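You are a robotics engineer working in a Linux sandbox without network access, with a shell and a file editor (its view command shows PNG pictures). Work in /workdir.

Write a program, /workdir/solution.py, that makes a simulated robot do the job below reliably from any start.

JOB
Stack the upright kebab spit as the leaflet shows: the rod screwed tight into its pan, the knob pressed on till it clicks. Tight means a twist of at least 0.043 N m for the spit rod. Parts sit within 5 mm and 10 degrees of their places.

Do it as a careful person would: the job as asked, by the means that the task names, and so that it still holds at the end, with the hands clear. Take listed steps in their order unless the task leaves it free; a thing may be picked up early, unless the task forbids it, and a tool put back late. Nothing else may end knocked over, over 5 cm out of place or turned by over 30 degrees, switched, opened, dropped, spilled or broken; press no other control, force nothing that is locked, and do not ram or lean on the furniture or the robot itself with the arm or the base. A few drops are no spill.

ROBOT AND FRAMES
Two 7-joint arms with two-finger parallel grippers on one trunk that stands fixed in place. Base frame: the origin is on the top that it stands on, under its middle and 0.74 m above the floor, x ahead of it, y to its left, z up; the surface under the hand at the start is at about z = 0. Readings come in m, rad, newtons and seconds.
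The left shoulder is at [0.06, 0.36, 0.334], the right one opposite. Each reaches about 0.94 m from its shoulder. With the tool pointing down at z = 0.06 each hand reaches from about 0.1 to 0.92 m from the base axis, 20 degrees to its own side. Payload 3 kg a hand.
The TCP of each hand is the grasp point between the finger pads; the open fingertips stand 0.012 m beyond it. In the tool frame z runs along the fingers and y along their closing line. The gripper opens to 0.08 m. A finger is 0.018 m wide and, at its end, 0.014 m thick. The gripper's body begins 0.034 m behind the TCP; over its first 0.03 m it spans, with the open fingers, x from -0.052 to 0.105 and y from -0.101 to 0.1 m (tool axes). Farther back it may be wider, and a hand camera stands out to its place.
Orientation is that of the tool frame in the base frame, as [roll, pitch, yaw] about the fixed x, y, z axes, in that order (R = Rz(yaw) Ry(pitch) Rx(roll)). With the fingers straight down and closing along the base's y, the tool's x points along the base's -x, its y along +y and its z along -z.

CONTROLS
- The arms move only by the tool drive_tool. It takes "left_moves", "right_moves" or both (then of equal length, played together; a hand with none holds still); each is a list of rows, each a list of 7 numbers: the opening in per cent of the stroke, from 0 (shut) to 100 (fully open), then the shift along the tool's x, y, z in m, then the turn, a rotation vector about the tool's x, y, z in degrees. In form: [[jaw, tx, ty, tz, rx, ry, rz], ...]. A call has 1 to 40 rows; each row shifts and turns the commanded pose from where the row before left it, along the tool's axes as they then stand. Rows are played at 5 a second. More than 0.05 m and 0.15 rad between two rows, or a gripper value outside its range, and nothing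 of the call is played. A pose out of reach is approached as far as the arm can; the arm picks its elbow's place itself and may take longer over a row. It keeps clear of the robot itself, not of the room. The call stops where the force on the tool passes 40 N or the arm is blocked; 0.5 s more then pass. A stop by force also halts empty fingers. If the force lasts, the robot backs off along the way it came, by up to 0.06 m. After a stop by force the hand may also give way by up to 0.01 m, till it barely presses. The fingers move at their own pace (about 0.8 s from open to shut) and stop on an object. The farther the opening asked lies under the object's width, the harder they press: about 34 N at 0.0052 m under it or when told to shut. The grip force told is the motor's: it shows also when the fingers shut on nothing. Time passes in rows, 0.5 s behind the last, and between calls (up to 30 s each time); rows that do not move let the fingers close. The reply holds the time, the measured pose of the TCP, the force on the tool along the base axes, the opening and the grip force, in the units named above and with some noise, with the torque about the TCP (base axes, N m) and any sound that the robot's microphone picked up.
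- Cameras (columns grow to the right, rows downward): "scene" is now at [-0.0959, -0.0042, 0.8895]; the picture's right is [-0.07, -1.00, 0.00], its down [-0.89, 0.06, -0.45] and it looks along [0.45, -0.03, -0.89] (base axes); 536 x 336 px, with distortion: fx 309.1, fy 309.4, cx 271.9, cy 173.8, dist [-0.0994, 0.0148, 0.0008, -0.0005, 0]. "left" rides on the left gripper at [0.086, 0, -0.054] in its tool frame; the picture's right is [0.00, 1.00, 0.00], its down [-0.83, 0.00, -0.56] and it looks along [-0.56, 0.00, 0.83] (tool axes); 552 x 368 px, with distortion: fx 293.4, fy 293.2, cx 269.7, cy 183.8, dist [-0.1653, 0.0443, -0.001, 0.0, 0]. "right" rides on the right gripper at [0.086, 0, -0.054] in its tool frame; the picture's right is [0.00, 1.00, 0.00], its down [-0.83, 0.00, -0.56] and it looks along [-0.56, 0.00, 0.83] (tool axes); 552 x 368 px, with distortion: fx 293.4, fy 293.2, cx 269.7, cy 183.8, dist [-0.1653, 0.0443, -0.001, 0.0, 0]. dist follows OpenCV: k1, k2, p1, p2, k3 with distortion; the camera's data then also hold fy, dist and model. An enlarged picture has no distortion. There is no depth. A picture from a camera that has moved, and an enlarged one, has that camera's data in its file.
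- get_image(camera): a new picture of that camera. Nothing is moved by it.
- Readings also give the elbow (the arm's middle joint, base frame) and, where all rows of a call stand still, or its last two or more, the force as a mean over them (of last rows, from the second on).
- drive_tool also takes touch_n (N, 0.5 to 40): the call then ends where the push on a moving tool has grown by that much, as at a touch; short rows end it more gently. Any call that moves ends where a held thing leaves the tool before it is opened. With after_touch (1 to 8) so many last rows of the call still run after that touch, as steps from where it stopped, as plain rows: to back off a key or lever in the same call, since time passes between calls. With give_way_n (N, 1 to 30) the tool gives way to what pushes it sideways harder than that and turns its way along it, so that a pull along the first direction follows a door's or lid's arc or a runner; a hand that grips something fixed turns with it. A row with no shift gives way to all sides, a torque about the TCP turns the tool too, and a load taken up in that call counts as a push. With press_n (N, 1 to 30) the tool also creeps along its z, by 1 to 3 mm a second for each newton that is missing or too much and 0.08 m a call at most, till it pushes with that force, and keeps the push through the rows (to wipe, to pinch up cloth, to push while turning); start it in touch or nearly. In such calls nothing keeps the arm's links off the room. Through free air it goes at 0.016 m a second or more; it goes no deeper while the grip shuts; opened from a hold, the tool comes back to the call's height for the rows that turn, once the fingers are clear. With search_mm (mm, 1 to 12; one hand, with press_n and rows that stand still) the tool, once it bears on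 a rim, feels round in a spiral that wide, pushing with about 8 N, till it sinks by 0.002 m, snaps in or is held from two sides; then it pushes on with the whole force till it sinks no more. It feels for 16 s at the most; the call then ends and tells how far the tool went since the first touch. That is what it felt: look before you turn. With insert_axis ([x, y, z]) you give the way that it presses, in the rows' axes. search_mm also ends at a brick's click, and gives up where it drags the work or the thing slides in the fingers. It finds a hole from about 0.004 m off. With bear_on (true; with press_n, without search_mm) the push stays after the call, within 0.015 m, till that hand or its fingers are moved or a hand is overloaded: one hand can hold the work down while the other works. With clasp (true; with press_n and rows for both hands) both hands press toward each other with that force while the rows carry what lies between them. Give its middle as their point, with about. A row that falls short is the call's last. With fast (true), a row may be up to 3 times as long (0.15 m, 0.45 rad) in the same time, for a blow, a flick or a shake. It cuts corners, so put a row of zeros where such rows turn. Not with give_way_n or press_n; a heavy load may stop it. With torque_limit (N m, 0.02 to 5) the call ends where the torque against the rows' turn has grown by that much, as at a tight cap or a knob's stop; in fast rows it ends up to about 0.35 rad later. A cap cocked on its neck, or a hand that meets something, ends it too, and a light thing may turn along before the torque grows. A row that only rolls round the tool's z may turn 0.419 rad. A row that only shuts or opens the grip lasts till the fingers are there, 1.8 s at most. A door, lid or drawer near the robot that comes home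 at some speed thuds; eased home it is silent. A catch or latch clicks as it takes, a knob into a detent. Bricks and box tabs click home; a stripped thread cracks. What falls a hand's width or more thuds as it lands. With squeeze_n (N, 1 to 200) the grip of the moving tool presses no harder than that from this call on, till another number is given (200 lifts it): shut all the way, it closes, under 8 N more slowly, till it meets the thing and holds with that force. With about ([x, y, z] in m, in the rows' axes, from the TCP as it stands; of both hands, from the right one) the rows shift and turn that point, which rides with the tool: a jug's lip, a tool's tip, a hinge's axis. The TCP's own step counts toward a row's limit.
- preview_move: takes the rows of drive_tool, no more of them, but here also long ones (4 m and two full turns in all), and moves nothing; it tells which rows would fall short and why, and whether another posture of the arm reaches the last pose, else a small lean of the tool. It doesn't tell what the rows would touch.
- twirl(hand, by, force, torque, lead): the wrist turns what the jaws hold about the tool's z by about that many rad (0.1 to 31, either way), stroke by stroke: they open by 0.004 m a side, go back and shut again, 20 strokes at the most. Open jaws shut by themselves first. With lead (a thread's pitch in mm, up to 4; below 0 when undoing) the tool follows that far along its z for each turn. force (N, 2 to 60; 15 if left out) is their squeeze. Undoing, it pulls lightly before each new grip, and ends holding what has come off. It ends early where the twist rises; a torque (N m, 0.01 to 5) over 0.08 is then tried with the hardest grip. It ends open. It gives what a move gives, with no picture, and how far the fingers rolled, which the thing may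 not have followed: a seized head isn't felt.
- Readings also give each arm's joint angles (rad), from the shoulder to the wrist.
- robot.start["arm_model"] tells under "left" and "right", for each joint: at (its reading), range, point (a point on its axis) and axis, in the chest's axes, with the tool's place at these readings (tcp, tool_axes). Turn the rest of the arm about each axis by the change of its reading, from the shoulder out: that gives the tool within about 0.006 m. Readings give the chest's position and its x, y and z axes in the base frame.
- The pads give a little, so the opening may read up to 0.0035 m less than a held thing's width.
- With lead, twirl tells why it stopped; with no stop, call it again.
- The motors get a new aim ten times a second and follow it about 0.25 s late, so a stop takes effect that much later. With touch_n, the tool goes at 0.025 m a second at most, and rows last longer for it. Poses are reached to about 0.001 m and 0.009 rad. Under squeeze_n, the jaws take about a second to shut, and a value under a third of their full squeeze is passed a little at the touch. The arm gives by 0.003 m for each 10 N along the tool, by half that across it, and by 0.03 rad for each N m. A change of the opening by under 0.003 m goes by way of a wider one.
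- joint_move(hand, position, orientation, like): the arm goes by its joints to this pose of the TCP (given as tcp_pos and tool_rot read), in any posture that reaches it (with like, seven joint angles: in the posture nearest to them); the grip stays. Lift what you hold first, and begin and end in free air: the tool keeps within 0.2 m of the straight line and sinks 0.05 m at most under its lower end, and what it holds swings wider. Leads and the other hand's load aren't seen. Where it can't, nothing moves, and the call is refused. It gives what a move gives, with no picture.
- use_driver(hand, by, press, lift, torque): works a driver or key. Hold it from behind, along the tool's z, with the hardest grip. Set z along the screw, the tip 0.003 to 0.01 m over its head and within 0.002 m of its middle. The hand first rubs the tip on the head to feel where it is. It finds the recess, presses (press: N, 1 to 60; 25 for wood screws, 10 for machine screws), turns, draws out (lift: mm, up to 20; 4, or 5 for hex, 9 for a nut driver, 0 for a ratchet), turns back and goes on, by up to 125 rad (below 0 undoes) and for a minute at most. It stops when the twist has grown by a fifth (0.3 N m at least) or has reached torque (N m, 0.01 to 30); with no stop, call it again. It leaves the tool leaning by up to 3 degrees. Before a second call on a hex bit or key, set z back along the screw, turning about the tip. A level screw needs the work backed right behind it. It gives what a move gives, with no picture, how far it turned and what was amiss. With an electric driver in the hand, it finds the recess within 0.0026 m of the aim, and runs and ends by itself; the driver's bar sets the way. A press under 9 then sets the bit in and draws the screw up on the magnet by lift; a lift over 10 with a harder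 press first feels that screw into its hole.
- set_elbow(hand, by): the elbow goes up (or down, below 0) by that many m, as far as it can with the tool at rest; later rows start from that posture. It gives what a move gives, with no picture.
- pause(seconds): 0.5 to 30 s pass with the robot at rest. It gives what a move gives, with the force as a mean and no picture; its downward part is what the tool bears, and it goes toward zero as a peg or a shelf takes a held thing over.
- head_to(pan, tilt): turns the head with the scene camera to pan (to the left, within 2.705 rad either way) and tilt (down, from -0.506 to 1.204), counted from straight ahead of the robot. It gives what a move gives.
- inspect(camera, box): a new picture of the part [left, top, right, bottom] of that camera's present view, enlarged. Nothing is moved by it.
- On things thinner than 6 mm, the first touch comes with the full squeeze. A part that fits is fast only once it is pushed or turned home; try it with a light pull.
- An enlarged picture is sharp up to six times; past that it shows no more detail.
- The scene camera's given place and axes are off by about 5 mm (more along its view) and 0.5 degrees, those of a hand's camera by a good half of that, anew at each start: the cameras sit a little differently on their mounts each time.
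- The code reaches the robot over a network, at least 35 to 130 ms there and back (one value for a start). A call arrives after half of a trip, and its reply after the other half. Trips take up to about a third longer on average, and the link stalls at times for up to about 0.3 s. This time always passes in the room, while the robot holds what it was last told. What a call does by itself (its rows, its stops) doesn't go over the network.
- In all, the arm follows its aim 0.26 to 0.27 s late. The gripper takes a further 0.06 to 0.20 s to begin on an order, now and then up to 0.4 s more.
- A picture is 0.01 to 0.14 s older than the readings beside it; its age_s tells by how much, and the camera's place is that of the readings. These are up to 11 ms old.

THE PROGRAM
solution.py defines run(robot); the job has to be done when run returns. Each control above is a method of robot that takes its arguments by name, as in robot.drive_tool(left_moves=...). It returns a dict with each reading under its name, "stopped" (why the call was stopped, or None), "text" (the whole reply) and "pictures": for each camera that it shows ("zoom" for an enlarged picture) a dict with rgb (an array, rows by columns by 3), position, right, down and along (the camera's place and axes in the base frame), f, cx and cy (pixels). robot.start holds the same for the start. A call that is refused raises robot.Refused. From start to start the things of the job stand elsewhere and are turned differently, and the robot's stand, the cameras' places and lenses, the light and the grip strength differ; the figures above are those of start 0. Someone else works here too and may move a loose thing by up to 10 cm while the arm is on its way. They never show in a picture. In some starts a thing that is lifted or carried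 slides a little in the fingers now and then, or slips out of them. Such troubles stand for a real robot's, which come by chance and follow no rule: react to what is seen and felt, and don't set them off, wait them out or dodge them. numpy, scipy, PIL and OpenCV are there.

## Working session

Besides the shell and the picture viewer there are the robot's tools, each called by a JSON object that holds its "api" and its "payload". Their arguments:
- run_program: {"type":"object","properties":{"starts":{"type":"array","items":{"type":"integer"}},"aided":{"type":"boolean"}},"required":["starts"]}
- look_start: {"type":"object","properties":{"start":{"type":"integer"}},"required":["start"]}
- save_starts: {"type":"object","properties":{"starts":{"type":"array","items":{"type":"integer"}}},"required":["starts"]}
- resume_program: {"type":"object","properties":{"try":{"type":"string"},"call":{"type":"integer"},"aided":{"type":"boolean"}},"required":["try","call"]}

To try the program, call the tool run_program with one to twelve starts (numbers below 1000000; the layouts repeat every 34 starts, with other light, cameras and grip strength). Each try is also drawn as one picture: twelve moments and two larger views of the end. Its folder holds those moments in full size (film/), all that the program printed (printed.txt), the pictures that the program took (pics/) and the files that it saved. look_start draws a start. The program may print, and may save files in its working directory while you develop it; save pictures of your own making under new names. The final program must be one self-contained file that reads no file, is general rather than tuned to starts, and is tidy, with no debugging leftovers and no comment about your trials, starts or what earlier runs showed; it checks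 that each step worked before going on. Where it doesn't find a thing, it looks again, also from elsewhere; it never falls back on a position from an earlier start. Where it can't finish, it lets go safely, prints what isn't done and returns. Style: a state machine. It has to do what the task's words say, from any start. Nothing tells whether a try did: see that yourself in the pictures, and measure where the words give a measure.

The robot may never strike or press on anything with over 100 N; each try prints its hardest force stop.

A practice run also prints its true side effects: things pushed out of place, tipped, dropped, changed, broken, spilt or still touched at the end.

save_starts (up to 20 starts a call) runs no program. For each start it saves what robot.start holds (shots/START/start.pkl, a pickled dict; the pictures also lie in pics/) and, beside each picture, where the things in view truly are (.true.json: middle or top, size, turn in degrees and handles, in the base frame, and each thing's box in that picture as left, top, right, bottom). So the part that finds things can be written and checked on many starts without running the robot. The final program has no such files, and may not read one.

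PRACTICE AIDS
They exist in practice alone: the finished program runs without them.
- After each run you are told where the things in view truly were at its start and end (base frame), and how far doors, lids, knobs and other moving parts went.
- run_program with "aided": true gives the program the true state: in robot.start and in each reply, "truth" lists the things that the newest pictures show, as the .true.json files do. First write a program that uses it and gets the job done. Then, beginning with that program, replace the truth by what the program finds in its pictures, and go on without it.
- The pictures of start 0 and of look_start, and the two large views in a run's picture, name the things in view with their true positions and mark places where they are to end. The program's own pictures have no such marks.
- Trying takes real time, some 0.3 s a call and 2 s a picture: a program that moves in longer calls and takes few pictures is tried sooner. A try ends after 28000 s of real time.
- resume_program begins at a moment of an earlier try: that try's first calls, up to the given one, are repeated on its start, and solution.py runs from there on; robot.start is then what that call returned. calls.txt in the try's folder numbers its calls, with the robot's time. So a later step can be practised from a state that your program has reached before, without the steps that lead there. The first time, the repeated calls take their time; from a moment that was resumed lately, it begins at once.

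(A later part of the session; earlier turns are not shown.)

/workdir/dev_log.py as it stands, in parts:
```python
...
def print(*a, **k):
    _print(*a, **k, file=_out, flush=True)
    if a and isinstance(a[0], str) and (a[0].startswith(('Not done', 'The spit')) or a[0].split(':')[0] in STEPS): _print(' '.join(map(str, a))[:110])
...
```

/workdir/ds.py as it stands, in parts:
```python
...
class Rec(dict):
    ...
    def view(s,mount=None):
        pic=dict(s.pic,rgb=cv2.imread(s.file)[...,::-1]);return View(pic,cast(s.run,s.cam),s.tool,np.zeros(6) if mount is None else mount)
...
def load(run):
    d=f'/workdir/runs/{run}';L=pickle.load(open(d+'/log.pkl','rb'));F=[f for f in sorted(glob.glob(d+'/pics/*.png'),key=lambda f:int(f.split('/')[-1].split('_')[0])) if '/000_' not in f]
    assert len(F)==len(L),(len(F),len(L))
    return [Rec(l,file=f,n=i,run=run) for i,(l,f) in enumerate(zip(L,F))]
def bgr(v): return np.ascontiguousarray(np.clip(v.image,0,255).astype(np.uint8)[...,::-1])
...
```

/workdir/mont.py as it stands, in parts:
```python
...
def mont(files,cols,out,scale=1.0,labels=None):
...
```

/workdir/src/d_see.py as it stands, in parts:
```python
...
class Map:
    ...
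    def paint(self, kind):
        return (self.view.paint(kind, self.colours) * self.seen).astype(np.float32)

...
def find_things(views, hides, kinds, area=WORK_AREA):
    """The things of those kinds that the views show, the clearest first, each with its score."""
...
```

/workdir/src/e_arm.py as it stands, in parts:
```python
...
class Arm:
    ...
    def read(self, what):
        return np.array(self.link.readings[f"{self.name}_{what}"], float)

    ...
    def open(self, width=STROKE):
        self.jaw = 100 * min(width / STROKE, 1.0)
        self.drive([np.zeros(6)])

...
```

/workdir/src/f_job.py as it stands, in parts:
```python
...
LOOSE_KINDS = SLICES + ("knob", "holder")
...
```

{"api": "run_program", "payload": {"starts": [35,36,37,38,39,40], "aided": true}}

```text
start 35: the program ran to its end; ended at 677 s after 305 calls; force stops 0; side effects: none; picture: runs/024_start35/film.png
truly, at the start (base frame, m): spit drip pan middle [0.339, -0.057, 0.01], turned -3.0 degrees; onion slice middle [0.564, -0.319, 0.007], turned 138.0 degrees; kefta patty middle [0.485, 0.246, 0.015], turned -14.0 degrees; tomato slice middle [0.177, -0.061, 0.006], turned 176.0 degrees; kefta patty middle [0.258, 0.136, 0.017], turned 178.0 degrees; zucchini slice middle [0.376, -0.277, 0.015], turned -94.0 degrees; kefta patty middle [0.12, 0.13, 0.009], turned 23.0 degrees; lemon slice middle [0.477, -0.198, 0.006], turned 92.0 degrees; spit rod middle [0.43, 0.334, 0.075], turned -80.0 degrees; spit knob middle [0.476, 0.019, 0.015], turned 57.0 degrees; leaflet middle [0.619, -0.04, 0.133], turned -90.0 degrees; rod holder middle [0.43, 0.334, 0.02], turned -80.0 degrees; vegetable board middle [0.372, -0.299, 0.004], turned -72.0 degrees; meat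 board middle [0.37, 0.18, 0.004], turned -90.0 degrees
truly, at the end (base frame, m): spit drip pan middle [0.339, -0.056, 0.01], turned -2.0 degrees; onion slice middle [0.338, -0.056, 0.027], turned -99.0 degrees; kefta patty middle [0.338, -0.056, 0.104], turned -45.0 degrees; tomato slice middle [0.339, -0.055, 0.058], turned 166.0 degrees; kefta patty middle [0.338, -0.056, 0.043], turned -155.0 degrees; zucchini slice middle [0.338, -0.056, 0.088], turned -105.0 degrees; kefta patty middle [0.339, -0.056, 0.073], turned -44.0 degrees; lemon slice middle [0.339, -0.055, 0.119], turned 132.0 degrees; spit rod middle [0.339, -0.056, 0.078], turned -126.0 degrees; spit knob middle [0.339, -0.056, 0.145], turned 47.0 degrees; window sash middle [0.217, 0.653, 0.775], turned to 0.0 degrees (shut 0.0, open 80.0); second left window handle middle [0.779, -0.464, 0.637], turned to 0.0 degrees (shut 0.0, open 90.0); second left window sash middle [0.853, -0.211, 0.775], turned to 0.0 degrees (shut 0.0, open 80.0)
truly, parts that move: second left window handle turns from 0 (shut) to 90 (open) degrees: 0 at the start, 0 to 0 on the way, 0 at the end; window sash turns from 0 (shut) to 80 (open) degrees: 0 at the start, 0 to 0 on the way, 0 at the end; second left window sash turns from 0 (shut) to 80 (open) degrees: 0 at the start, 0 to 0 on the way, 0 at the end
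The spit is stacked.

start 36: the program ran to its end; ended at 683 s after 312 calls; force stops 0; side effects: none; picture: runs/024_start36/film.png
truly, at the start (base frame, m): spit drip pan middle [0.355, 0.097, 0.01], turned -95.0 degrees; onion slice middle [0.311, -0.207, 0.015], turned 134.0 degrees; kefta patty middle [0.227, 0.277, 0.015], turned 55.0 degrees; tomato slice middle [0.17, -0.049, 0.006], turned -125.0 degrees; kefta patty middle [0.286, 0.407, 0.009], turned 48.0 degrees; zucchini slice middle [0.099, -0.137, 0.007], turned 117.0 degrees; kefta patty middle [0.149, 0.091, 0.009], turned -1.0 degrees; lemon slice middle [0.5, -0.231, 0.006], turned 57.0 degrees; spit rod middle [0.433, 0.406, 0.075], turned -76.0 degrees; spit knob middle [0.485, 0.12, 0.015], turned 65.0 degrees; leaflet middle [0.619, 0.06, 0.133], turned -90.0 degrees; rod holder middle [0.433, 0.406, 0.02], turned -76.0 degrees; meat board middle [0.37, 0.28, 0.004], turned -90.0 degrees; vegetable board middle [0.339, -0.162, 0.004], turned -91.0 degrees
truly, at the end (base frame, m): spit drip pan middle [0.354, 0.098, 0.01], turned -95.0 degrees; onion slice middle [0.354, 0.097, 0.027], turned 174.0 degrees; kefta patty middle [0.355, 0.099, 0.073], turned 14.0 degrees; tomato slice middle [0.355, 0.099, 0.058], turned -94.0 degrees; kefta patty middle [0.354, 0.099, 0.043], turned 119.0 degrees; zucchini slice middle [0.354, 0.098, 0.088], turned 177.0 degrees; kefta patty middle [0.354, 0.098, 0.104], turned -51.0 degrees; lemon slice middle [0.354, 0.099, 0.119], turned 107.0 degrees; spit rod middle [0.354, 0.098, 0.078], turned -121.0 degrees; spit knob middle [0.354, 0.098, 0.145], turned 85.0 degrees; second left window handle middle [0.779, -0.364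, 0.637], turned to 0.0 degrees (shut 0.0, open 90.0)
truly, parts that move: second left window sash turns from 0 (shut) to 80 (open) degrees: 0 at the start, 0 to 0 on the way, 0 at the end; second left window handle turns from 0 (shut) to 90 (open) degrees: 0 at the start, 0 to 0 on the way, 0 at the end
The spit is stacked.

start 37: the program ran to its end; ended at 701 s after 310 calls; force stops 0; side effects: none; picture: runs/024_start37/film.png
truly, at the start (base frame, m): spit drip pan middle [0.248, 0.053, 0.01], turned 170.0 degrees; onion slice middle [0.326, -0.103, 0.013], turned 12.0 degrees; kefta patty middle [0.439, 0.239, 0.017], turned 174.0 degrees; tomato slice middle [0.231, -0.13, 0.012], turned 41.0 degrees; kefta patty middle [0.623, 0.281, 0.009], turned -73.0 degrees; zucchini slice middle [0.268, -0.35, 0.007], turned -105.0 degrees; kefta patty middle [0.432, -0.038, 0.009], turned -113.0 degrees; lemon slice middle [0.437, 0.069, 0.006], turned 32.0 degrees; spit rod middle [0.289, 0.388, 0.075], turned -94.0 degrees; spit knob middle [0.207, -0.242, 0.015], turned 71.0 degrees; leaflet middle [0.623, -0.009, 0.133], turned -89.0 degrees; rod holder middle [0.289, 0.388, 0.02], turned -94.0 degrees; meat board middle [0.37, 0.23, 0.004], turned -90.0 degrees; vegetable board middle [0.34, -0.205, 0.004], turned -88.0 degrees
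truly, at the end (base frame, m): spit drip pan middle [0.249, 0.053, 0.01], turned 170.0 degrees; onion slice middle [0.25, 0.052, 0.027], turned 15.0 degrees; kefta patty middle [0.249, 0.053, 0.104], turned 149.0 degrees; tomato slice middle [0.25, 0.052, 0.058], turned 49.0 degrees; kefta patty middle [0.249, 0.052, 0.073], turned 107.0 degrees; zucchini slice middle [0.25, 0.053, 0.088], turned -75.0 degrees; kefta patty middle [0.249, 0.054, 0.043], turned -83.0 degrees; lemon slice middle [0.25, 0.052, 0.119], turned 15.0 degrees; spit knob middle [0.249, 0.053, 0.145], turned 101.0 degrees; second left window handle middle [0.779, -0.414, 0.637], turned to 0.0 degrees (shut 0.0, open 90.0); window sash middle [0.217, 0.703, 0.775], turned to 0.0 degrees (shut 0.0, open 80.0)
truly, parts that move: window sash turns from 0 (shut) to 80 (open) degrees: 0 at the start, 0 to 0 on the way, 0 at the end; second left window sash turns from 0 (shut) to 80 (open) degrees: 0 at the start, 0 to 0 on the way, 0 at the end; second left window handle turns from 0 (shut) to 90 (open) degrees: 0 at the start, 0 to 0 on the way, 0 at the end
The spit is stacked.

start 38: the program ran to its end; ended at 732 s after 344 calls; force stops 0; side effects: none; picture: runs/024_start38/film.png
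truly, at the start (base frame, m): spit drip pan middle [0.347, 0.041, 0.01], turned 82.0 degrees; onion slice middle [0.417, -0.295, 0.015], turned -141.0 degrees; kefta patty middle [0.189, -0.045, 0.009], turned -98.0 degrees; tomato slice middle [0.266, -0.135, 0.014], turned -35.0 degrees; kefta patty middle [0.182, 0.109, 0.009], turned 133.0 degrees; zucchini slice middle [0.128, -0.192, 0.007], turned -39.0 degrees; kefta patty middle [0.528, 0.362, 0.009], turned -127.0 degrees; lemon slice middle [0.315, -0.352, 0.006], turned 149.0 degrees; spit rod middle [0.282, 0.361, 0.075], turned -65.0 degrees; spit knob middle [0.479, -0.004, 0.015], turned -132.0 degrees; leaflet middle [0.619, 0.01, 0.133], turned -90.0 degrees; rod holder middle [0.282, 0.361, 0.02], turned -65.0 degrees; meat board middle [0.37, 0.23, 0.004], turned -90.0 degrees
truly, at the end (base frame, m): spit drip pan middle [0.347, 0.042, 0.01], turned 82.0 degrees; onion slice middle [0.347, 0.042, 0.027], turned -82.0 degrees; kefta patty middle [0.347, 0.041, 0.043], turned -108.0 degrees; tomato slice middle [0.347, 0.042, 0.058], turned -16.0 degrees; kefta patty middle [0.346, 0.042, 0.073], turned 125.0 degrees; zucchini slice middle [0.348, 0.042, 0.088], turned -70.0 degrees; kefta patty middle [0.348, 0.041, 0.104], turned 173.0 degrees; lemon slice middle [0.347, 0.043, 0.119], turned 169.0 degrees; spit knob middle [0.347, 0.042, 0.145], turned -132.0 degrees; second left window handle middle [0.779, -0.414, 0.637], turned to 0.0 degrees (shut 0.0, open 90.0); window sash middle [0.217, 0.703, 0.775], turned to 0.0 degrees (shut 0.0, open 80.0)
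truly, parts that move: window sash turns from 0 (shut) to 80 (open) degrees: 0 at the start, 0 to 0 on the way, 0 at the end; second left window sash turns from 0 (shut) to 80 (open) degrees: 0 at the start, 0 to 0 on the way, 0 at the end; second left window handle turns from 0 (shut) to 90 (open) degrees: 0 at the start, 0 to 0 on the way, 0 at the end
The spit is stacked.

start 39: the program ran to its end; ended at 732 s after 338 calls; force stops 0; side effects: none; picture: runs/024_start39/film.png
truly, at the start (base frame, m): spit drip pan middle [0.297, -0.011, 0.01], turned -88.0 degrees; onion slice middle [0.034, -0.218, 0.007], turned -9.0 degrees; kefta patty middle [0.142, 0.062, 0.009], turned 149.0 degrees; tomato slice middle [0.12, -0.184, 0.006], turned -46.0 degrees; kefta patty middle [0.203, 0.199, 0.017], turned 63.0 degrees; zucchini slice middle [0.309, -0.292, 0.015], turned 109.0 degrees; kefta patty middle [0.497, 0.341, 0.009], turned -82.0 degrees; lemon slice middle [0.42, 0.128, 0.006], turned 99.0 degrees; spit rod middle [0.302, 0.354, 0.075], turned -120.0 degrees; spit knob middle [0.435, 0.035, 0.015], turned -164.0 degrees; leaflet middle [0.572, 0.034, 0.133], turned -91.0 degrees; rod holder middle [0.302, 0.354, 0.02], turned -120.0 degrees; meat board middle [0.32, 0.23, 0.004], turned -90.0 degrees; vegetable board middle [0.256, -0.247, 0.004], turned -92.0 degrees
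truly, at the end (base frame, m): spit drip pan middle [0.297, -0.011, 0.01], turned -88.0 degrees; onion slice middle [0.298, -0.011, 0.027], turned 110.0 degrees; kefta patty middle [0.298, -0.012, 0.073], turned 139.0 degrees; tomato slice middle [0.298, -0.012, 0.058], turned -36.0 degrees; kefta patty middle [0.298, -0.011, 0.043], turned 40.0 degrees; zucchini slice middle [0.298, -0.011, 0.088], turned 179.0 degrees; kefta patty middle [0.297, -0.011, 0.104], turned -132.0 degrees; lemon slice middle [0.297, -0.012, 0.119], turned 69.0 degrees; spit rod middle [0.297, -0.011, 0.078], turned 161.0 degrees; spit knob middle [0.297, -0.011, 0.144], turned -174.0 degrees; second left window handle middle [0.729, -0.415, 0.637], turned to 0.0 degrees (shut 0.0, open 90.0); second left window sash middle [0.803, -0.161, 0.775], turned to 0.0 degrees (shut 0.0, open 80.0)
truly, parts that move: second left window sash turns from 0 (shut) to 80 (open) degrees: 0 at the start, 0 to 0 on the way, 0 at the end; second left window handle turns from 0 (shut) to 90 (open) degrees: 0 at the start, 0 to 0 on the way, 0 at the end
The spit is stacked.

start 40: the program ran to its end; ended at 797 s after 361 calls; force stops 0; side effects: none; picture: runs/024_start40/film.png
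truly, at the start (base frame, m): spit drip pan middle [0.228, 0.03, 0.01], turned 179.0 degrees; onion slice middle [0.388, -0.285, 0.015], turned -42.0 degrees; kefta patty middle [0.437, 0.421, 0.009], turned 77.0 degrees; tomato slice middle [0.49, -0.236, 0.01], turned 1.0 degrees; kefta patty middle [0.229, 0.191, 0.009], turned 47.0 degrees; zucchini slice middle [0.144, -0.167, 0.007], turned 152.0 degrees; kefta patty middle [0.227, 0.33, 0.017], turned 72.0 degrees; lemon slice middle [0.457, -0.112, 0.014], turned -94.0 degrees; spit rod middle [0.314, 0.43, 0.075], turned -120.0 degrees; spit knob middle [0.353, 0.038, 0.015], turned -48.0 degrees; leaflet middle [0.619, 0.06, 0.133], turned -90.0 degrees; rod holder middle [0.314, 0.43, 0.02], turned -120.0 degrees; meat board middle [0.303, 0.262, 0.004], turned -107.0 degrees; vegetable board middle [0.376, -0.196, 0.004], turned -95.0 degrees
truly, at the end (base frame, m): spit drip pan middle [0.228, 0.031, 0.01], turned 179.0 degrees; onion slice middle [0.229, 0.031, 0.027], turned -42.0 degrees; kefta patty middle [0.227, 0.031, 0.073], turned -104.0 degrees; tomato slice middle [0.227, 0.03, 0.058], turned 20.0 degrees; kefta patty middle [0.227, 0.031, 0.043], turned 116.0 degrees; zucchini slice middle [0.228, 0.031, 0.088], turned 171.0 degrees; kefta patty middle [0.229, 0.03, 0.104], turned -138.0 degrees; lemon slice middle [0.229, 0.031, 0.119], turned -43.0 degrees; spit rod middle [0.228, 0.031, 0.078], turned -172.0 degrees; spit knob middle [0.228, 0.031, 0.145], turned -67.0 degrees; second left window handle middle [0.779, -0.364, 0.637], turned to 0.0 degrees (shut 0.0, open 90.0)
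truly, parts that move: second left window sash turns from 0 (shut) to 80 (open) degrees: 0 at the start, 0 to 0 on the way, 0 at the end; second left window handle turns from 0 (shut) to 90 (open) degrees: 0 at the start, 0 to 0 on the way, 0 at the end
patty: it is not where it seemed to be
patty: it is not where it seemed to be
patty: it is not where it seemed to be
The spit is stacked.
```

```bash
cd /workdir && cp -r src tmp/src_024 && python3 brief.py 024
```

```text
== 024_start35
    [thread_slice] drive_tool t=323.1 p=[ 0.3409 -0.0557 0.1439] F=[ 0.9 -1.4 -0.5] w=0.0543 foot=0.1283 [-0.2 0.6] stopped in row 5 (right hand): TOUCH []
    fit_loose patty [0.4836 0.2452 0.0154] tilt 12.5 s=[0.87 0.83] err [-1.4 -0.8 0.4] tilt 13
    fit_loose patty [0.4837 0.2451 0.0154] tilt 12.5 s=[0.87 0.83 0.85] err [-1.3 -0.9 0.4] tilt 13
    fit_held d=[-0.4 0.7 6.6] tip=[-0. -0.4] s=[0.89] err [-1.6 -0.5 1. ] tilt 2
   677s finish knob right pics=85 cpu=0.0
   rod:l0 rod:l0 oni:r-9 pat:r0 tom:r0 pat:r0 zuc:r0 pat:r12 lem:r0 kno:r0
== 024_start36
    fit_loose patty [0.2283 0.2768 0.0158] tilt 14.6 s=[0.81 0.8 ] err [ 1.3 -0.2 0.8] tilt 14
    fit_loose patty [0.2283 0.2768 0.0158] tilt 14.8 s=[0.81 0.8 0.83] err [ 1.3 -0.2 0.8] tilt 14
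    [thread_slice] drive_tool t=517.0 p=[0.3512 0.0977 0.1376] F=[ 0.4 -0.7 -0.9] w=0.0474 foot=0.1233 [-0.3 0.4] stopped in row 9 (left hand): TOUCH []
    [thread_slice] drive_tool t=573.3 p=[0.3548 0.0989 0.1463] F=[ 0.3 -1.1 1.2] w=0.0557 foot=0.1291 [0.3 0.9] stopped in row 6 (right hand): TOUCH []
    [thread_slice] drive_tool t=574.4 p=[0.3549 0.0985 0.1456] F=[ 0.5 -0.1 0.4] w=0.0557 foot=0.1284 [0.4 0.5] stopped in row 3 (right hand): TOUCH []
   683s finish knob right pics=85 cpu=0.0
   rod:l0 rod:l0 oni:l0 pat:l-9 tom:l0 pat:r1 zuc:l0 pat:r0 lem:r0 kno:r-9
== 024_start37
    fit_loose onion [ 0.3269 -0.1025 0.0136] tilt 13.3 s=[0.86 0.91] err [0.9 0.5 0.6] tilt 14
    fit_loose onion [ 0.3267 -0.1023 0.0136] tilt 13.3 s=[0.87 0.88 0.83] err [0.7 0.7 0.6] tilt 14
    fit_held d=[ 0.4 -0.8 5.2] tip=[-0.4 0.1] s=[0.86] err [ 1. -1.2 1. ] tilt 0
    [thread_slice] drive_tool t=343.3 p=[0.2498 0.0542 0.1509] F=[-0.7 0.4 0.3] w=0.0537 foot=0.1295 [0.4 0.5] stopped in row 6 (right hand): TOUCH []
    [thread_slice] drive_tool t=344.4 p=[0.2497 0.0542 0.1508] F=[ 0.3 -0.4 1.1] w=0.0537 foot=0.1294 [0.3 0.5] stopped in row 2 (right hand): TOUCH []
    [thread_slice] drive_tool t=348.0 p=[0.2495 0.0543 0.1541] F=[-1.7 -1.3 0.4] w=0.0537 foot=0.1327 [0.1 0.6] stopped in row 3 (right hand): TOUCH []
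    [thread_slice] drive_tool t=349.0 p=[0.2493 0.0544 0.1532] F=[ 1. -0.5 -0.3] w=0.0537 foot=0.1318 [-0.1 0.7] stopped in row 2 (right hand): TOUCH []
    [thread_slice] drive_tool t=350.0 p=[0.2493 0.0544 0.1532] F=[-0.5 -0.6 0. ] w=0.0537 foot=0.1318 [-0.1 0.7] stopped in row 2 (right hand): TOUCH []
    IN onion [-1.3 0. ] foot 0.1213 [ 0. -0.8]
    fit_loose tomato [ 0.2311 -0.1303 0.0118] tilt 12.1 s=[0.88 0.87] err [ 0.1 -0.3 -0.2] tilt 13
    fit_loose tomato [ 0.231 -0.1302 0.0119] tilt 12.2 s=[0.87 0.88 0.8 ] err [ 0. -0.2 -0.1] tilt 13
    HOVER patty left lean=-18 cost=6.6 z=0.0178
   701s finish knob left pics=85 cpu=0.0
   rod:r9 rod:r0 oni:r13 pat:r0 tom:l-12 pat:l-18 zuc:l0 pat:l0 lem:l0 kno:l0
== 024_start38
    IN rod [1.3 0. ] foot 0.0151 [-0.5 -0.4]
    [thread_slice] drive_tool t=341.5 p=[0.348 0.0448 0.1442] F=[-0.3 -0.2 0.3] w=0.0543 foot=0.1294 [0.1 0.4] stopped in row 6 (right hand): TOUCH []
    [thread_slice] drive_tool t=342.6 p=[0.348 0.0447 0.1442] F=[-0.2 1.5 0.4] w=0.0543 foot=0.1294 [0.1 0.3] stopped in row 3 (right hand): TOUCH []
    [thread_slice] drive_tool t=346.4 p=[0.3484 0.0457 0.1449] F=[-0.8 -1.5 -0.2] w=0.0543 foot=0.1301 [0.5 1.3] stopped in row 4 (right hand): TOUCH []
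    [thread_slice] drive_tool t=347.5 p=[0.3484 0.0456 0.1448] F=[-0.4 -0.1 0.4] w=0.0543 foot=0.1300 [0.5 1.2] stopped in row 2 (right hand): TOUCH []
    IN onion [-1.3 0. ] foot 0.1234 [-0.2 -1.6]
    [thread_slice] drive_tool t=502.5 p=[0.3523 0.0428 0.1461] F=[-0.5 0. 0.1] w=0.054 foot=0.1282 [0.9 0.2] stopped in row 6 (right hand): TOUCH []
    [thread_slice] drive_tool t=650.0 p=[0.3496 0.0418 0.1448] F=[-0.5 -0.6 0.3] w=0.0492 foot=0.1292 [0.9 0.1] stopped in row 6 (left hand): TOUCH []
    [thread_slice] drive_tool t=651.3 p=[0.3493 0.0418 0.1445] F=[-0.9 0.2 0.2] w=0.0492 foot=0.1289 [0.6 0.1] stopped in row 3 (left hand): TOUCH []
    [thread_slice] drive_tool t=655.2 p=[0.3495 0.0405 0.1448] F=[-1.3 0.6 0.3] w=0.0492 foot=0.1292 [ 0.8 -1.2] stopped in row 4 (left hand): TOUCH []
    [thread_slice] drive_tool t=656.3 p=[0.3495 0.0405 0.1447] F=[ 0.4 0.4 -0.1] w=0.0492 foot=0.1291 [ 0.8 -1.2] stopped in row 3 (left hand): TOUCH []
    [thread_slice] drive_tool t=660.2 p=[0.348 0.043 0.1437] F=[-1.2 -0.8 -0.3] w=0.0492 foot=0.1281 [-0.7 1.3] stopped in row 4 (left hand): TOUCH []
    IN lemon [-1.3 0. ] foot 0.1227 [-1.7 0.8]
    [press_knob] drive_tool t=708.3 p=[0.3477 0.0429 0.1638] F=[-0.9 -1. -0.2] w=0.0258 foot=0.1450 [0.4 1.1] stopped in row 7 (left hand): TOUCH []
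    [press_knob] drive_tool t=709.8 p=[0.3469 0.0419 0.1599] F=[-0.9 -0.7 0.5] w=0.0258 foot=0.1411 [-0.4 0.1] stopped in row 4 (left hand): TOUCH []
    [press_knob] drive_tool t=710.7 p=[0.3469 0.0419 0.1599] F=[-0.4 -0.6 0.3] w=0.0258 foot=0.1411 [-0.4 0.1] stopped in row 2 (left hand): TOUCH []
    [press_knob] drive_tool t=714.4 p=[0.3481 0.0417 0.1626] F=[-1.4 0.6 0. ] w=0.0258 foot=0.1438 [ 0.8 -0.1] stopped in row 3 (left hand): TOUCH []
    [press_knob] drive_tool t=715.4 p=[0.3482 0.0417 0.1625] F=[-1.8 0.4 0.3] w=0.0258 foot=0.1437 [ 0.9 -0.1] stopped in row 2 (left hand): TOUCH []
    IN knob [-1.3 0. ] foot 0.1379 [-1.3 -0.1]
   732s finish knob left pics=87 cpu=0.0
   rod:r0 rod:r0 oni:r0 pat:r0 tom:l0 pat:r0 zuc:l-9 pat:l0 lem:l0 kno:l-9
== 024_start39
    [thread_slice] drive_tool t=414.3 p=[ 0.2984 -0.0102 0.146 ] F=[ 0. -0.2 -0.2] w=0.0538 foot=0.1276 [0.1 0.8] stopped in row 7 (right hand): TOUCH []
    [grasp] drive_tool t=451.2 p=[ 0.1205 -0.1836 0.021 ] F=[-0.7 0.1 0.5] w=0.0707 stopped in row 5 (left hand): TOUCH []
    fit_held d=[-3.2 -0.1 0.2] tip=[-0.8 -0.2] s=[0.9] err [-0.2 -0.3 0.6] tilt 0
    [thread_slice] drive_tool t=582.7 p=[ 0.2992 -0.0136 0.1482] F=[-0.7 1.1 -0.6] w=0.0466 foot=0.1342 [ 0.6 -1.2] stopped in row 2 (left hand): TOUCH []
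    [thread_slice] drive_tool t=672.5 p=[ 0.2986 -0.0127 0.1429] F=[ 0.3 -0.2 -0.2] w=0.0488 foot=0.1279 [0.7 0. ] stopped in row 6 (left hand): TOUCH []
    [press_knob] drive_tool t=724.9 p=[ 0.2984 -0.0129 0.1493] F=[ 0.1 -0.4 -0.3] w=0.0424 foot=0.1308 [ 0.2 -0.8] ['heard: pop']
   732s finish knob left pics=87 cpu=0.0
   rod:r0 rod:r0 R R oni:l-18 R pat:r0 tom:l-9 pat:l-9 zuc:l0 pat:l0 lem:l0 kno:l0
== 024_start40
   patty: it is not where it seemed to be
    fit_loose tomato [ 0.4891 -0.2355 0.0108] tilt 10.3 s=[0.83 0.9 ] err [-0.9 0.5 0.8] tilt 10
    fit_loose tomato [ 0.4891 -0.2354 0.0108] tilt 10.2 s=[0.81 0.9 0.83] err [-0.9 0.6 0.8] tilt 10
    [thread_slice] drive_tool t=457.7 p=[0.2247 0.03 0.1431] F=[ 0.4 -0.9 -0.4] w=0.0528 foot=0.1281 [-0.5 0.5] stopped in row 6 (right hand): TOUCH []
   patty: it is not where it seemed to be
   patty: it is not where it seemed to be
   650s search patty right pics=87 cpu=15.0
   797s finish knob right pics=110 cpu=0.0
   rod:l18 rod:l0 oni:l0 pat:r0 tom:r10 pat:l0 zuc:l0 pat:r-9 lem:r0 kno:r0
```

```bash
cd /workdir && tail -14 runs/024_start39/log.txt | cut -c1-220; for s in 35 36 37 38 40; do grep -h "press_knob\]" runs/024_start$s/log.txt | tail -1 | cut -c1-200; done; grep -n "THINGS\|not where\|HOVER pat" runs/024_start40/log.txt | cut -c1-250; grep -rl "heard: pop" runs/*/printed.txt runs/*/log.txt; tail -12 runs/024_start39/calls.txt
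```

```text
      fit_loose knob [0.4351 0.0341 0.0154] tilt 0.0 s=[0.8  0.77] err [ 0.1 -0.9  0.4] tilt 0
  HOVER knob left lean=0 cost=2.5 z=0.0190
      fit_loose knob [0.4352 0.0343 0.0156] tilt 0.0 s=[0.78 0.76 0.77] err [ 0.2 -0.7  0.6] tilt 0
      fit_pan carry d=[-0.1  0.5] s=[0.79] err [ 0.3 -0.5  0. ] tilt 0
      fit_held d=[ 0.2  0.1 -0.2] tip=[-0.1 -0.8] s=[0.69] err [ 0.  -0.4  1.3] tilt 0
  IN knob [0. 0.] foot 0.1390 [-0.2  0. ]
    [press_knob] drive_tool t=723.9 p=[ 0.2984 -0.0118  0.1494] F=[0.6 0.9 0.9] w=0.0253 foot=0.1309 [0.2 0.3] stopped in row 7 (left hand): TOUCH ['heard: snap']
    [press_knob] drive_tool t=724.9 p=[ 0.2984 -0.0129  0.1493] F=[ 0.1 -0.4 -0.3] w=0.0424 foot=0.1308 [ 0.2 -0.8]  ['heard: pop']
      fit_pan verify d=[-0.1  0. ] s=[0.81] err [ 0.3 -0.4  0. ] tilt 0
      fit_on_spit dz=-0.4 s=[0.76] err [-0.2 -0.7  0.6] tilt 2
728s verify knob left pics=87 cpu=0.6
728s recover knob left pics=87 cpu=0.0
The spit is stacked.
732s finish knob left pics=87 cpu=0.0
    [press_knob] drive_tool t=667.3 p=[ 0.3371 -0.0548  0.1492] F=[ 0.7  0.5 -0.2] w=0.0251 foot=0.1307 [0.4 0. ] stopped in row 8 (right hand): TOUCH ['heard: snap']
    [press_knob] drive_tool t=673.1 p=[0.3539 0.0981 0.1495] F=[-0.2 -1.7 -1.5] w=0.0264 foot=0.1311 [ 0.2 -0.4] stopped in row 6 (right hand): TOUCH ['heard: snap']
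    [press_knob] drive_tool t=692.0 p=[0.249  0.0531 0.15  ] F=[ 0.  -0.7 -2.6] w=0.0261 foot=0.1306 [-0.3  0.2] stopped in row 5 (left hand): TOUCH ['heard: snap']
    [press_knob] drive_tool t=721.8 p=[0.3466 0.0414 0.1497] F=[0.2 0.  0.7] w=0.0258 foot=0.1309 [-0.7 -0.4] stopped in row 7 (left hand): TOUCH ['heard: snap']
    [press_knob] drive_tool t=787.0 p=[0.2274 0.0319 0.1497] F=[ 0.6 -0.2  1.1] w=0.0256 foot=0.1309 [0.4 0.4] stopped in row 6 (right hand): TOUCH ['heard: snap']
1:  THINGS lem 1.20 [ 0.46 -0.11] oni 1.20 [ 0.39 -0.29] zuc 1.20 [ 0.15 -0.17] tom 1.17 [ 0.49 -0.24] pat 0.99 [0.24 0.33] pat 0.99 [0.44 0.42] pat 0.98 [0.23 0.19] hol 0.89 [0.33 0.43] kno 0.85 [0.36 0.04] kno 0.74 [ 0.3  -0.49]
42:patty: it is not where it seemed to be
44:  THINGS lem 1.20 [ 0.46 -0.11] zuc 1.20 [ 0.15 -0.17] tom 1.17 [ 0.49 -0.24] pat 0.99 [0.23 0.19] pat 0.98 [0.24 0.33] pat 0.98 [0.44 0.42] hol 0.88 [0.33 0.43] kno 0.86 [0.36 0.04] kno 0.74 [ 0.3  -0.44]
47:  HOVER patty right lean=0 cost=2.2 z=0.0180
67:patty: it is not where it seemed to be
69:  THINGS lem 1.20 [ 0.46 -0.11] zuc 1.20 [ 0.15 -0.17] pat 0.99 [0.44 0.42] pat 0.99 [0.24 0.33] hol 0.88 [0.33 0.43] kno 0.84 [0.36 0.04] kno 0.72 [ 0.3  -0.49]
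72:  HOVER patty left lean=0 cost=2.5 z=0.0180
91:patty: it is not where it seemed to be
93:  THINGS lem 1.20 [ 0.46 -0.11] pat 0.99 [0.24 0.33] hol 0.88 [0.33 0.43] kno 0.86 [0.36 0.04] kno 0.73 [ 0.3  -0.49]
95:  THINGS lem 1.20 [ 0.46 -0.11] pat 0.99 [0.22 0.33] kno 0.89 [0.35 0.04] hol 0.84 [ 0.53 -0.36] kno 0.78 [ 0.6  -0.48] hol 0.70 [0.3  0.43] hol 0.59 [0.33 0.47]
98:  HOVER patty right lean=-9 cost=3.5 z=0.0179
runs/024_start39/log.txt
324 713.3 s inspect
325 713.5 s inspect
326 719.5 s drive_tool
327 721.9 s drive_tool
328 723.9 s drive_tool
329 724.9 s drive_tool
330 726.7 s drive_tool
331 727.9 s joint_move
332 728.0 s inspect
333 728.1 s inspect
334 730.1 s joint_move
335 732.0 s joint_move
```

```bash
cd /workdir && cat > t29.py <<'E'
exec(open('shapefit.py').read())
R=load('024_start40')
C=[(a,b) for a,b in zip(R,R[1:]) if a.state=='examine' and b.state=='survey']
ims=[]
for r,_ in C:
    v=r.view(r.mount); print(r.part[0],[(round(s,2),p.kind,p.centre[:2]) for s,p in find_things([v],None,LOOSE_KINDS,r.part[0][:2]+np.array([[-.16],[.16]]))])
    ims+=[bgr(v)]
for r,_ in C:
    v=r.view(r.mount); ims.append(cv2.cvtColor((255*v.paint('patty',v.image)).astype(np.uint8),cv2.COLOR_GRAY2BGR))
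mont(ims,3,'tmp/a.png')
E
python3 t29.py
```

```text
[0.216 0.326 0.013] [(0.61, 'tomato', array([0.228, 0.326])), (0.41, 'holder', array([0.312, 0.454]))]
[0.236 0.332 0.013] [(0.62, 'tomato', array([0.228, 0.326]))]
[0.236 0.332 0.013] [(0.62, 'tomato', array([0.228, 0.326]))]
```

View /workdir/tmp/a.png

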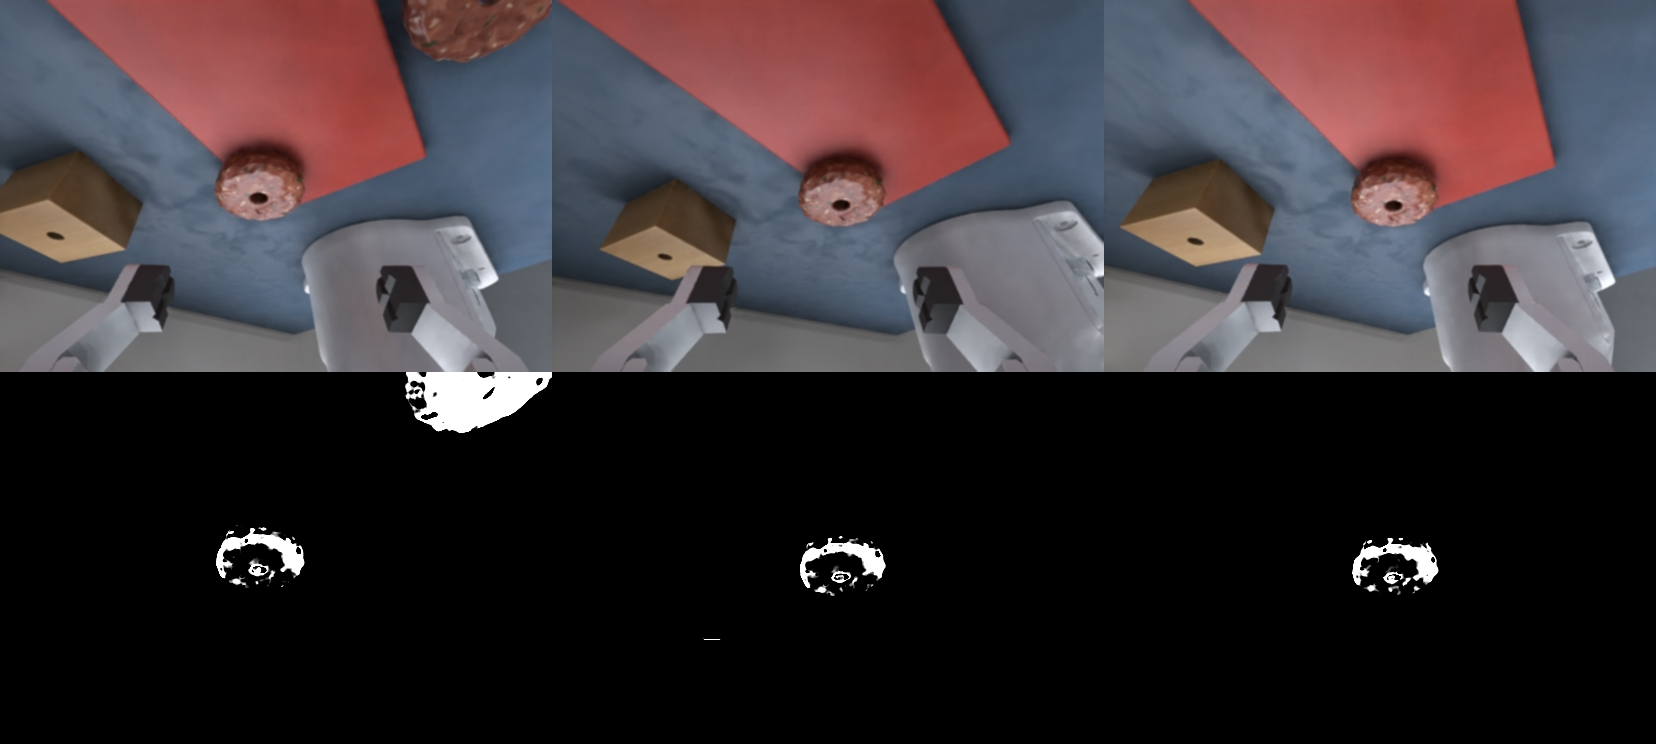

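```bash
cd /workdir && cat > ex11.py <<'E'
import numpy as np
from scipy.spatial.transform import Rotation
def run(robot):
    def show(tag, r):
        print(tag, r['left_tcp_pos'], r['left_force'], r['left_width'], (r['stopped'] or '')[:260], [l for l in r['text'].split('\n') if 'heard' in l], r.get('heard'), [(t['centre'], t['tilt'], t['foot_top_z']) for t in r.get('truth', []) if 'knob' in t['name']])
        return r
    D = lambda rows, **k: robot.drive_tool(left_moves=rows, **k)
    r = robot.start; show('start', r)
    z = r['left_tcp_pos'][2]
    show('shut', D([[0, 0, 0, 0, 0, 0, 0]]))
    show('near', D([[0, 0, 0, (z - 0.18) / 3, 0, 0, 0]] * 3))
    for f in (3, 6, 10):
        show(f'press {f}', D([[0, 0, 0, 0.002, 0, 0, 0]] * 8, touch_n=f))
    r = show('up', D([[0, 0, 0, -0.01, 0, 0, 0]] * 2)); show('pic', robot.get_image(camera='left'))
    show('open', D([[55, 0, 0, 0, 0, 0, 0]]))
    z = r['left_tcp_pos'][2]
    show('down', D([[55, 0, 0, (z - 0.1495) / 5, 0, 0, 0]] * 5))
    show('grip', D([[0, 0, 0, 0, 0, 0, 0]], squeeze_n=200))
    for i in range(5):
        show('pull', D([[0, 0, 0, -0.001, 0, 0, 0]] + [[0] * 7] * 3))
    show('pic', robot.get_image(camera='left'))
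E
cp ex11.py solution.py
```

```text
(no output)
```

{"api": "resume_program", "payload": {"try": "024_start39", "call": 330, "aided": true}}

```text
start 39: the program crashed; ended at 729 s after 7 calls; force stops 0; side effects: none; picture: runs/025_start39/film.png
truly, at the start (base frame, m): spit drip pan middle [0.297, -0.011, 0.01], turned -88.0 degrees; onion slice middle [0.034, -0.218, 0.007], turned -9.0 degrees; kefta patty middle [0.142, 0.062, 0.009], turned 149.0 degrees; tomato slice middle [0.12, -0.184, 0.006], turned -46.0 degrees; kefta patty middle [0.203, 0.199, 0.017], turned 63.0 degrees; zucchini slice middle [0.309, -0.292, 0.015], turned 109.0 degrees; kefta patty middle [0.497, 0.341, 0.009], turned -82.0 degrees; lemon slice middle [0.42, 0.128, 0.006], turned 99.0 degrees; spit rod middle [0.302, 0.354, 0.075], turned -120.0 degrees; spit knob middle [0.435, 0.035, 0.015], turned -164.0 degrees; leaflet middle [0.572, 0.034, 0.133], turned -91.0 degrees; rod holder middle [0.302, 0.354, 0.02], turned -120.0 degrees; meat board middle [0.32, 0.23, 0.004], turned -90.0 degrees; vegetable board middle [0.256, -0.247, 0.004], turned -92.0 degrees
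truly, at the end (base frame, m): spit drip pan middle [0.298, -0.01, 0.01], turned -88.0 degrees; onion slice middle [0.298, -0.01, 0.027], turned 111.0 degrees; kefta patty middle [0.299, -0.011, 0.073], turned 138.0 degrees; tomato slice middle [0.299, -0.011, 0.058], turned -36.0 degrees; kefta patty middle [0.298, -0.01, 0.043], turned 43.0 degrees; zucchini slice middle [0.298, -0.011, 0.088], turned 178.0 degrees; kefta patty middle [0.298, -0.012, 0.104], turned -132.0 degrees; lemon slice middle [0.298, -0.01, 0.119], turned 72.0 degrees; spit knob middle [0.298, -0.01, 0.145], turned -173.0 degrees; leaflet middle [0.572, 0.034, 0.133], turned -91.0 degrees; vegetable board middle [0.256, -0.247, 0.004], turned -92.0 degrees; meat board middle [0.32, 0.23, 0.004], turned -90.0 degrees; second left window handle middle [0.729, -0.415, 0.637], turned to 0.0 degrees (shut 0.0, open 90.0); rod holder middle [0.302, 0.354, 0.02], turned -120.0 degrees; second left window sash middle [0.803, -0.161, 0.775], turned to 0.0 degrees (shut 0.0, open 80.0)
truly, parts that move: second left window handle turns from 0 (shut) to 90 (open) degrees: 0 at the start, 0 to 0 on the way, 0 at the end; second left window sash turns from 0 (shut) to 80 (open) degrees: 0 at the start, 0 to 0 on the way, 0 at the end
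start [0.2988, -0.012, 0.2063] [0.3, -0.9, 0.5] 0.0424  [] None [([0.298, -0.01, 0.145], 0, [0.13, 0.16])]
shut [0.2988, -0.012, 0.2062] [0.2, 0.4, 0.4] 0.0003  [] None [([0.298, -0.01, 0.145], 0, [0.13, 0.16])]
near [0.299, -0.012, 0.1804] [0.7, 0.4, 1.2] 0.0003  [] None [([0.298, -0.01, 0.145], 0, [0.13, 0.16])]
press 3 [0.299, -0.0121, 0.1721] [0.4, 0.8, 1.6] 0.0003 stopped in row 6 (left hand): the force on the tool changed by as much as was asked; the commanded pose now lies on the row's line, as far along as the tool got [] None [([0.298, -0.01, 0.145], 0, [0.13, 0.16])]
press 6 [0.299, -0.0124, 0.172] [0.1, 0.2, 0.9] 0.0003 stopped in row 3 (left hand): the force on the tool changed by as much as was asked; the commanded pose now lies on the row's line, as far along as the tool got [] None [([0.298, -0.01, 0.145], 0, [0.13, 0.16])]
press 10 [0.2991, -0.0126, 0.1719] [1.1, -0.9, 0.1] 0.0003 stopped in row 3 (left hand): the force on the tool changed by as much as was asked; the commanded pose now lies on the row's line, as far along as the tool got [] None [([0.298, -0.01, 0.145], 0, [0.13, 0.16])]
up [0.2986, -0.0122, 0.1918] [0.2, 0.0, -0.5] 0.0003  [] None [([0.298, -0.01, 0.145], 0, [0.13, 0.16])]
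Traceback (most recent call last):
  File "solution.py", line 14, in run
    r = show('up', D([[0, 0, 0, -0.01, 0, 0, 0]] * 2)); show('pic', robot.get_image(camera='left'))
                                                        ~~~~^^^^^^^^^^^^^^^^^^^^^^^^^^^^^^^^^^^^^^^
  File "solution.py", line 5, in show
    print(tag, r['left_tcp_pos'], r['left_force'], r['left_width'], (r['stopped'] or '')[:260], [l for l in r['text'].split('\n') if 'heard' in l], r.get('heard'), [(t['centre'], t['tilt'], t['foot_top_z']) for t in r.get('truth', []) if 'knob' in t['name']])
               ~^^^^^^^^^^^^^^^^
KeyError: 'left_tcp_pos'
```

```bash
cd /workdir && cat > ex11.py <<'E'
import numpy as np
def run(robot):
    def show(tag, r):
        print(tag, r.get('left_tcp_pos'), r.get('left_force'), r.get('left_wrist_torque'), (r.get('stopped') or '')[:16], r.get('heard') or '', *([(t['centre'], t['tilt'], t['foot_top_z']) for t in r.get('truth', []) if 'knob' in t['name'] or 'pan' in t['name']] if tag == 'pic' else []))
        return r
    D = lambda rows, **k: robot.drive_tool(left_moves=rows, **k)
    still = [[0] * 7] * 3
    r = robot.start
    def grip(z):
        D([[55, 0, 0, 0, 0, 0, 0]]); D([[55, 0, 0, (z - 0.1495) / 8, 0, 0, 0]] * 8)
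        show('grip', D([[0, 0, 0, 0, 0, 0, 0]], squeeze_n=200))
    def press():
        show('open', D([[55, 0, 0, 0, 0, 0, 0]])); D([[55, 0, 0, -0.01, 0, 0, 0]] * 3); show('pic', robot.get_image(camera='left'))
        D([[0] * 7])
        for f in (3, 7): r = show(f'press {f}', D([[0, 0, 0, 0.002, 0, 0, 0]] * 10, touch_n=f))
        r = D([[0, 0, 0, -0.01, 0, 0, 0]] * 2); show('pic', robot.get_image(camera='left')); return r['left_tcp_pos'][2]
    grip(r['left_tcp_pos'][2])
    for i in range(6):
        r = show('pull', D([[0, 0, 0, -0.0008, 0, 0, 0]] + still))
        if r.get('heard'): break
    else: D([[0, 0, 0, 0.0008, 0, 0, 0]] * 6)
    grip(press())
    for i in range(5):
        r = show('side', D([[0, 0, 0.0006, 0, 0, 0, 0]] + still))
        if r.get('heard'): break
    else:
        D([[0, 0, -0.0006, 0, 0, 0, 0]] * 5)
    grip(press())
    for i in range(4):
        r = show('tip', D([[0, 0, 0, 0, 1, 0, 0]] + still))
        if r.get('heard'): break
    else: D([[0, 0, 0, 0, -1, 0, 0]] * 4)
    press()
E
cp ex11.py solution.py
```

```text
(no output)
```

{"api": "resume_program", "payload": {"try": "024_start39", "call": 330, "aided": true}}

```text
start 39: the program ran to its end; ended at 778 s after 47 calls; force stops 0; side effects: none; picture: runs/026_start39/film.png
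truly, at the start (base frame, m): spit drip pan middle [0.297, -0.011, 0.01], turned -88.0 degrees; onion slice middle [0.034, -0.218, 0.007], turned -9.0 degrees; kefta patty middle [0.142, 0.062, 0.009], turned 149.0 degrees; tomato slice middle [0.12, -0.184, 0.006], turned -46.0 degrees; kefta patty middle [0.203, 0.199, 0.017], turned 63.0 degrees; zucchini slice middle [0.309, -0.292, 0.015], turned 109.0 degrees; kefta patty middle [0.497, 0.341, 0.009], turned -82.0 degrees; lemon slice middle [0.42, 0.128, 0.006], turned 99.0 degrees; spit rod middle [0.302, 0.354, 0.075], turned -120.0 degrees; spit knob middle [0.435, 0.035, 0.015], turned -164.0 degrees; leaflet middle [0.572, 0.034, 0.133], turned -91.0 degrees; rod holder middle [0.302, 0.354, 0.02], turned -120.0 degrees; meat board middle [0.32, 0.23, 0.004], turned -90.0 degrees; vegetable board middle [0.256, -0.247, 0.004], turned -92.0 degrees
truly, at the end (base frame, m): spit drip pan middle [0.298, -0.011, 0.01], turned -88.0 degrees; onion slice middle [0.297, -0.01, 0.027], turned 111.0 degrees; kefta patty middle [0.299, -0.011, 0.073], turned 138.0 degrees; tomato slice middle [0.299, -0.011, 0.058], turned -36.0 degrees; kefta patty middle [0.298, -0.011, 0.043], turned 43.0 degrees; zucchini slice middle [0.298, -0.012, 0.088], turned 178.0 degrees; kefta patty middle [0.298, -0.012, 0.104], turned -132.0 degrees; lemon slice middle [0.298, -0.01, 0.119], turned 72.0 degrees; spit knob middle [0.298, -0.011, 0.145], turned -175.0 degrees; leaflet middle [0.572, 0.034, 0.133], turned -91.0 degrees; vegetable board middle [0.256, -0.247, 0.004], turned -92.0 degrees; meat board middle [0.32, 0.23, 0.004], turned -90.0 degrees; second left window handle middle [0.729, -0.415, 0.637], turned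 to 0.0 degrees (shut 0.0, open 90.0); rod holder middle [0.302, 0.354, 0.02], turned -120.0 degrees; second left window sash middle [0.803, -0.161, 0.775], turned to 0.0 degrees (shut 0.0, open 80.0)
truly, parts that move: second left window handle turns from 0 (shut) to 90 (open) degrees: 0 at the start, 0 to 0 on the way, 0 at the end; second left window sash turns from 0 (shut) to 80 (open) degrees: 0 at the start, 0 to 0 on the way, 0 at the end
grip [0.2992, -0.0119, 0.1495] [1.9, 3.1, 1.0] [-0.01, 0.0, 0.0]  
pull [0.2991, -0.0119, 0.1495] [4.1, 3.2, -0.1] [0.01, 0.03, -0.01]  
pull [0.2988, -0.0119, 0.1495] [3.6, 1.8, -2.6] [-0.01, -0.06, -0.01]  
pull [0.299, -0.0125, 0.1523] [0.6, 3.0, -0.2] [0.04, 0.03, -0.02]  pop
open [0.299, -0.0125, 0.1523] [0.0, -0.4, 0.1] [0.0, 0.02, -0.01]  
pic None None None   ([0.298, -0.011, 0.01], 0, [0.0, 0.02]) ([0.298, -0.011, 0.146], 0, [0.131, 0.161])
press 3 [0.2993, -0.0123, 0.1723] [0.6, -0.1, 0.1] [0.02, -0.02, 0.01] stopped in row 7 snap
press 7 [0.2993, -0.0125, 0.1723] [0.0, 0.0, 1.4] [-0.01, 0.0, 0.04] stopped in row 3 
pic None None None   ([0.298, -0.011, 0.01], 0, [0.0, 0.02]) ([0.298, -0.011, 0.145], 0, [0.13, 0.16])
grip [0.2985, -0.0114, 0.1493] [0.8, -1.1, 0.6] [-0.04, -0.06, 0.02]  
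side [0.2985, -0.0114, 0.1493] [0.0, 0.0, 1.1] [0.01, 0.05, 0.04]  
side [0.2987, -0.0115, 0.1493] [-2.3, 0.3, 0.3] [0.02, 0.04, 0.01]  
side [0.2987, -0.0113, 0.1493] [-2.7, -2.7, -0.5] [-0.03, 0.06, -0.01]  
side [0.2988, -0.0114, 0.1493] [-5.7, -2.8, -0.1] [-0.04, 0.08, -0.03]  
side [0.2988, -0.0113, 0.1493] [-5.9, -3.5, -0.2] [0.0, 0.05, -0.04]  
open [0.2988, -0.0122, 0.1496] [-0.4, 0.4, -1.0] [-0.02, -0.02, 0.0]  
pic None None None   ([0.298, -0.011, 0.01], 0, [0.0, 0.02]) ([0.298, -0.011, 0.145], 0, [0.13, 0.16])
press 3 [0.298, -0.0123, 0.1721] [0.3, 0.0, 0.7] [-0.01, 0.0, 0.02] stopped in row 6 
press 7 [0.2981, -0.0125, 0.1721] [0.2, 0.1, 0.5] [-0.01, 0.02, -0.03] stopped in row 2 
pic None None None   ([0.298, -0.011, 0.01], 0, [0.0, 0.02]) ([0.298, -0.011, 0.145], 0, [0.13, 0.16])
grip [0.2988, -0.0117, 0.1497] [0.5, 0.8, -0.2] [0.03, 0.02, 0.0]  
tip [0.299, -0.0114, 0.1497] [1.3, 0.5, 0.1] [0.1, -0.12, -0.01]  
tip [0.2993, -0.0113, 0.1496] [0.1, 3.1, -0.3] [0.45, -0.2, -0.02]  
tip [0.2994, -0.0113, 0.1495] [-1.6, 2.6, 0.0] [0.55, -0.25, -0.01]  
tip [0.2995, -0.0112, 0.1493] [-0.8, 2.6, -0.4] [0.49, -0.24, 0.06]  
open [0.2992, -0.0119, 0.1495] [-0.8, 0.2, 0.8] [0.01, 0.02, 0.03]  
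pic None None None   ([0.298, -0.011, 0.01], 0, [0.0, 0.02]) ([0.298, -0.011, 0.145], 0, [0.13, 0.16])
press 3 [0.2995, -0.0124, 0.1721] [0.1, 0.4, 1.1] [0.02, -0.04, 0.01] stopped in row 6 
press 7 [0.2992, -0.0124, 0.1721] [-0.3, -0.7, 0.2] [0.02, 0.0, 0.02] stopped in row 3 
pic None None None   ([0.298, -0.011, 0.01], 0, [0.0, 0.02]) ([0.298, -0.011, 0.145], 0, [0.13, 0.16])
```

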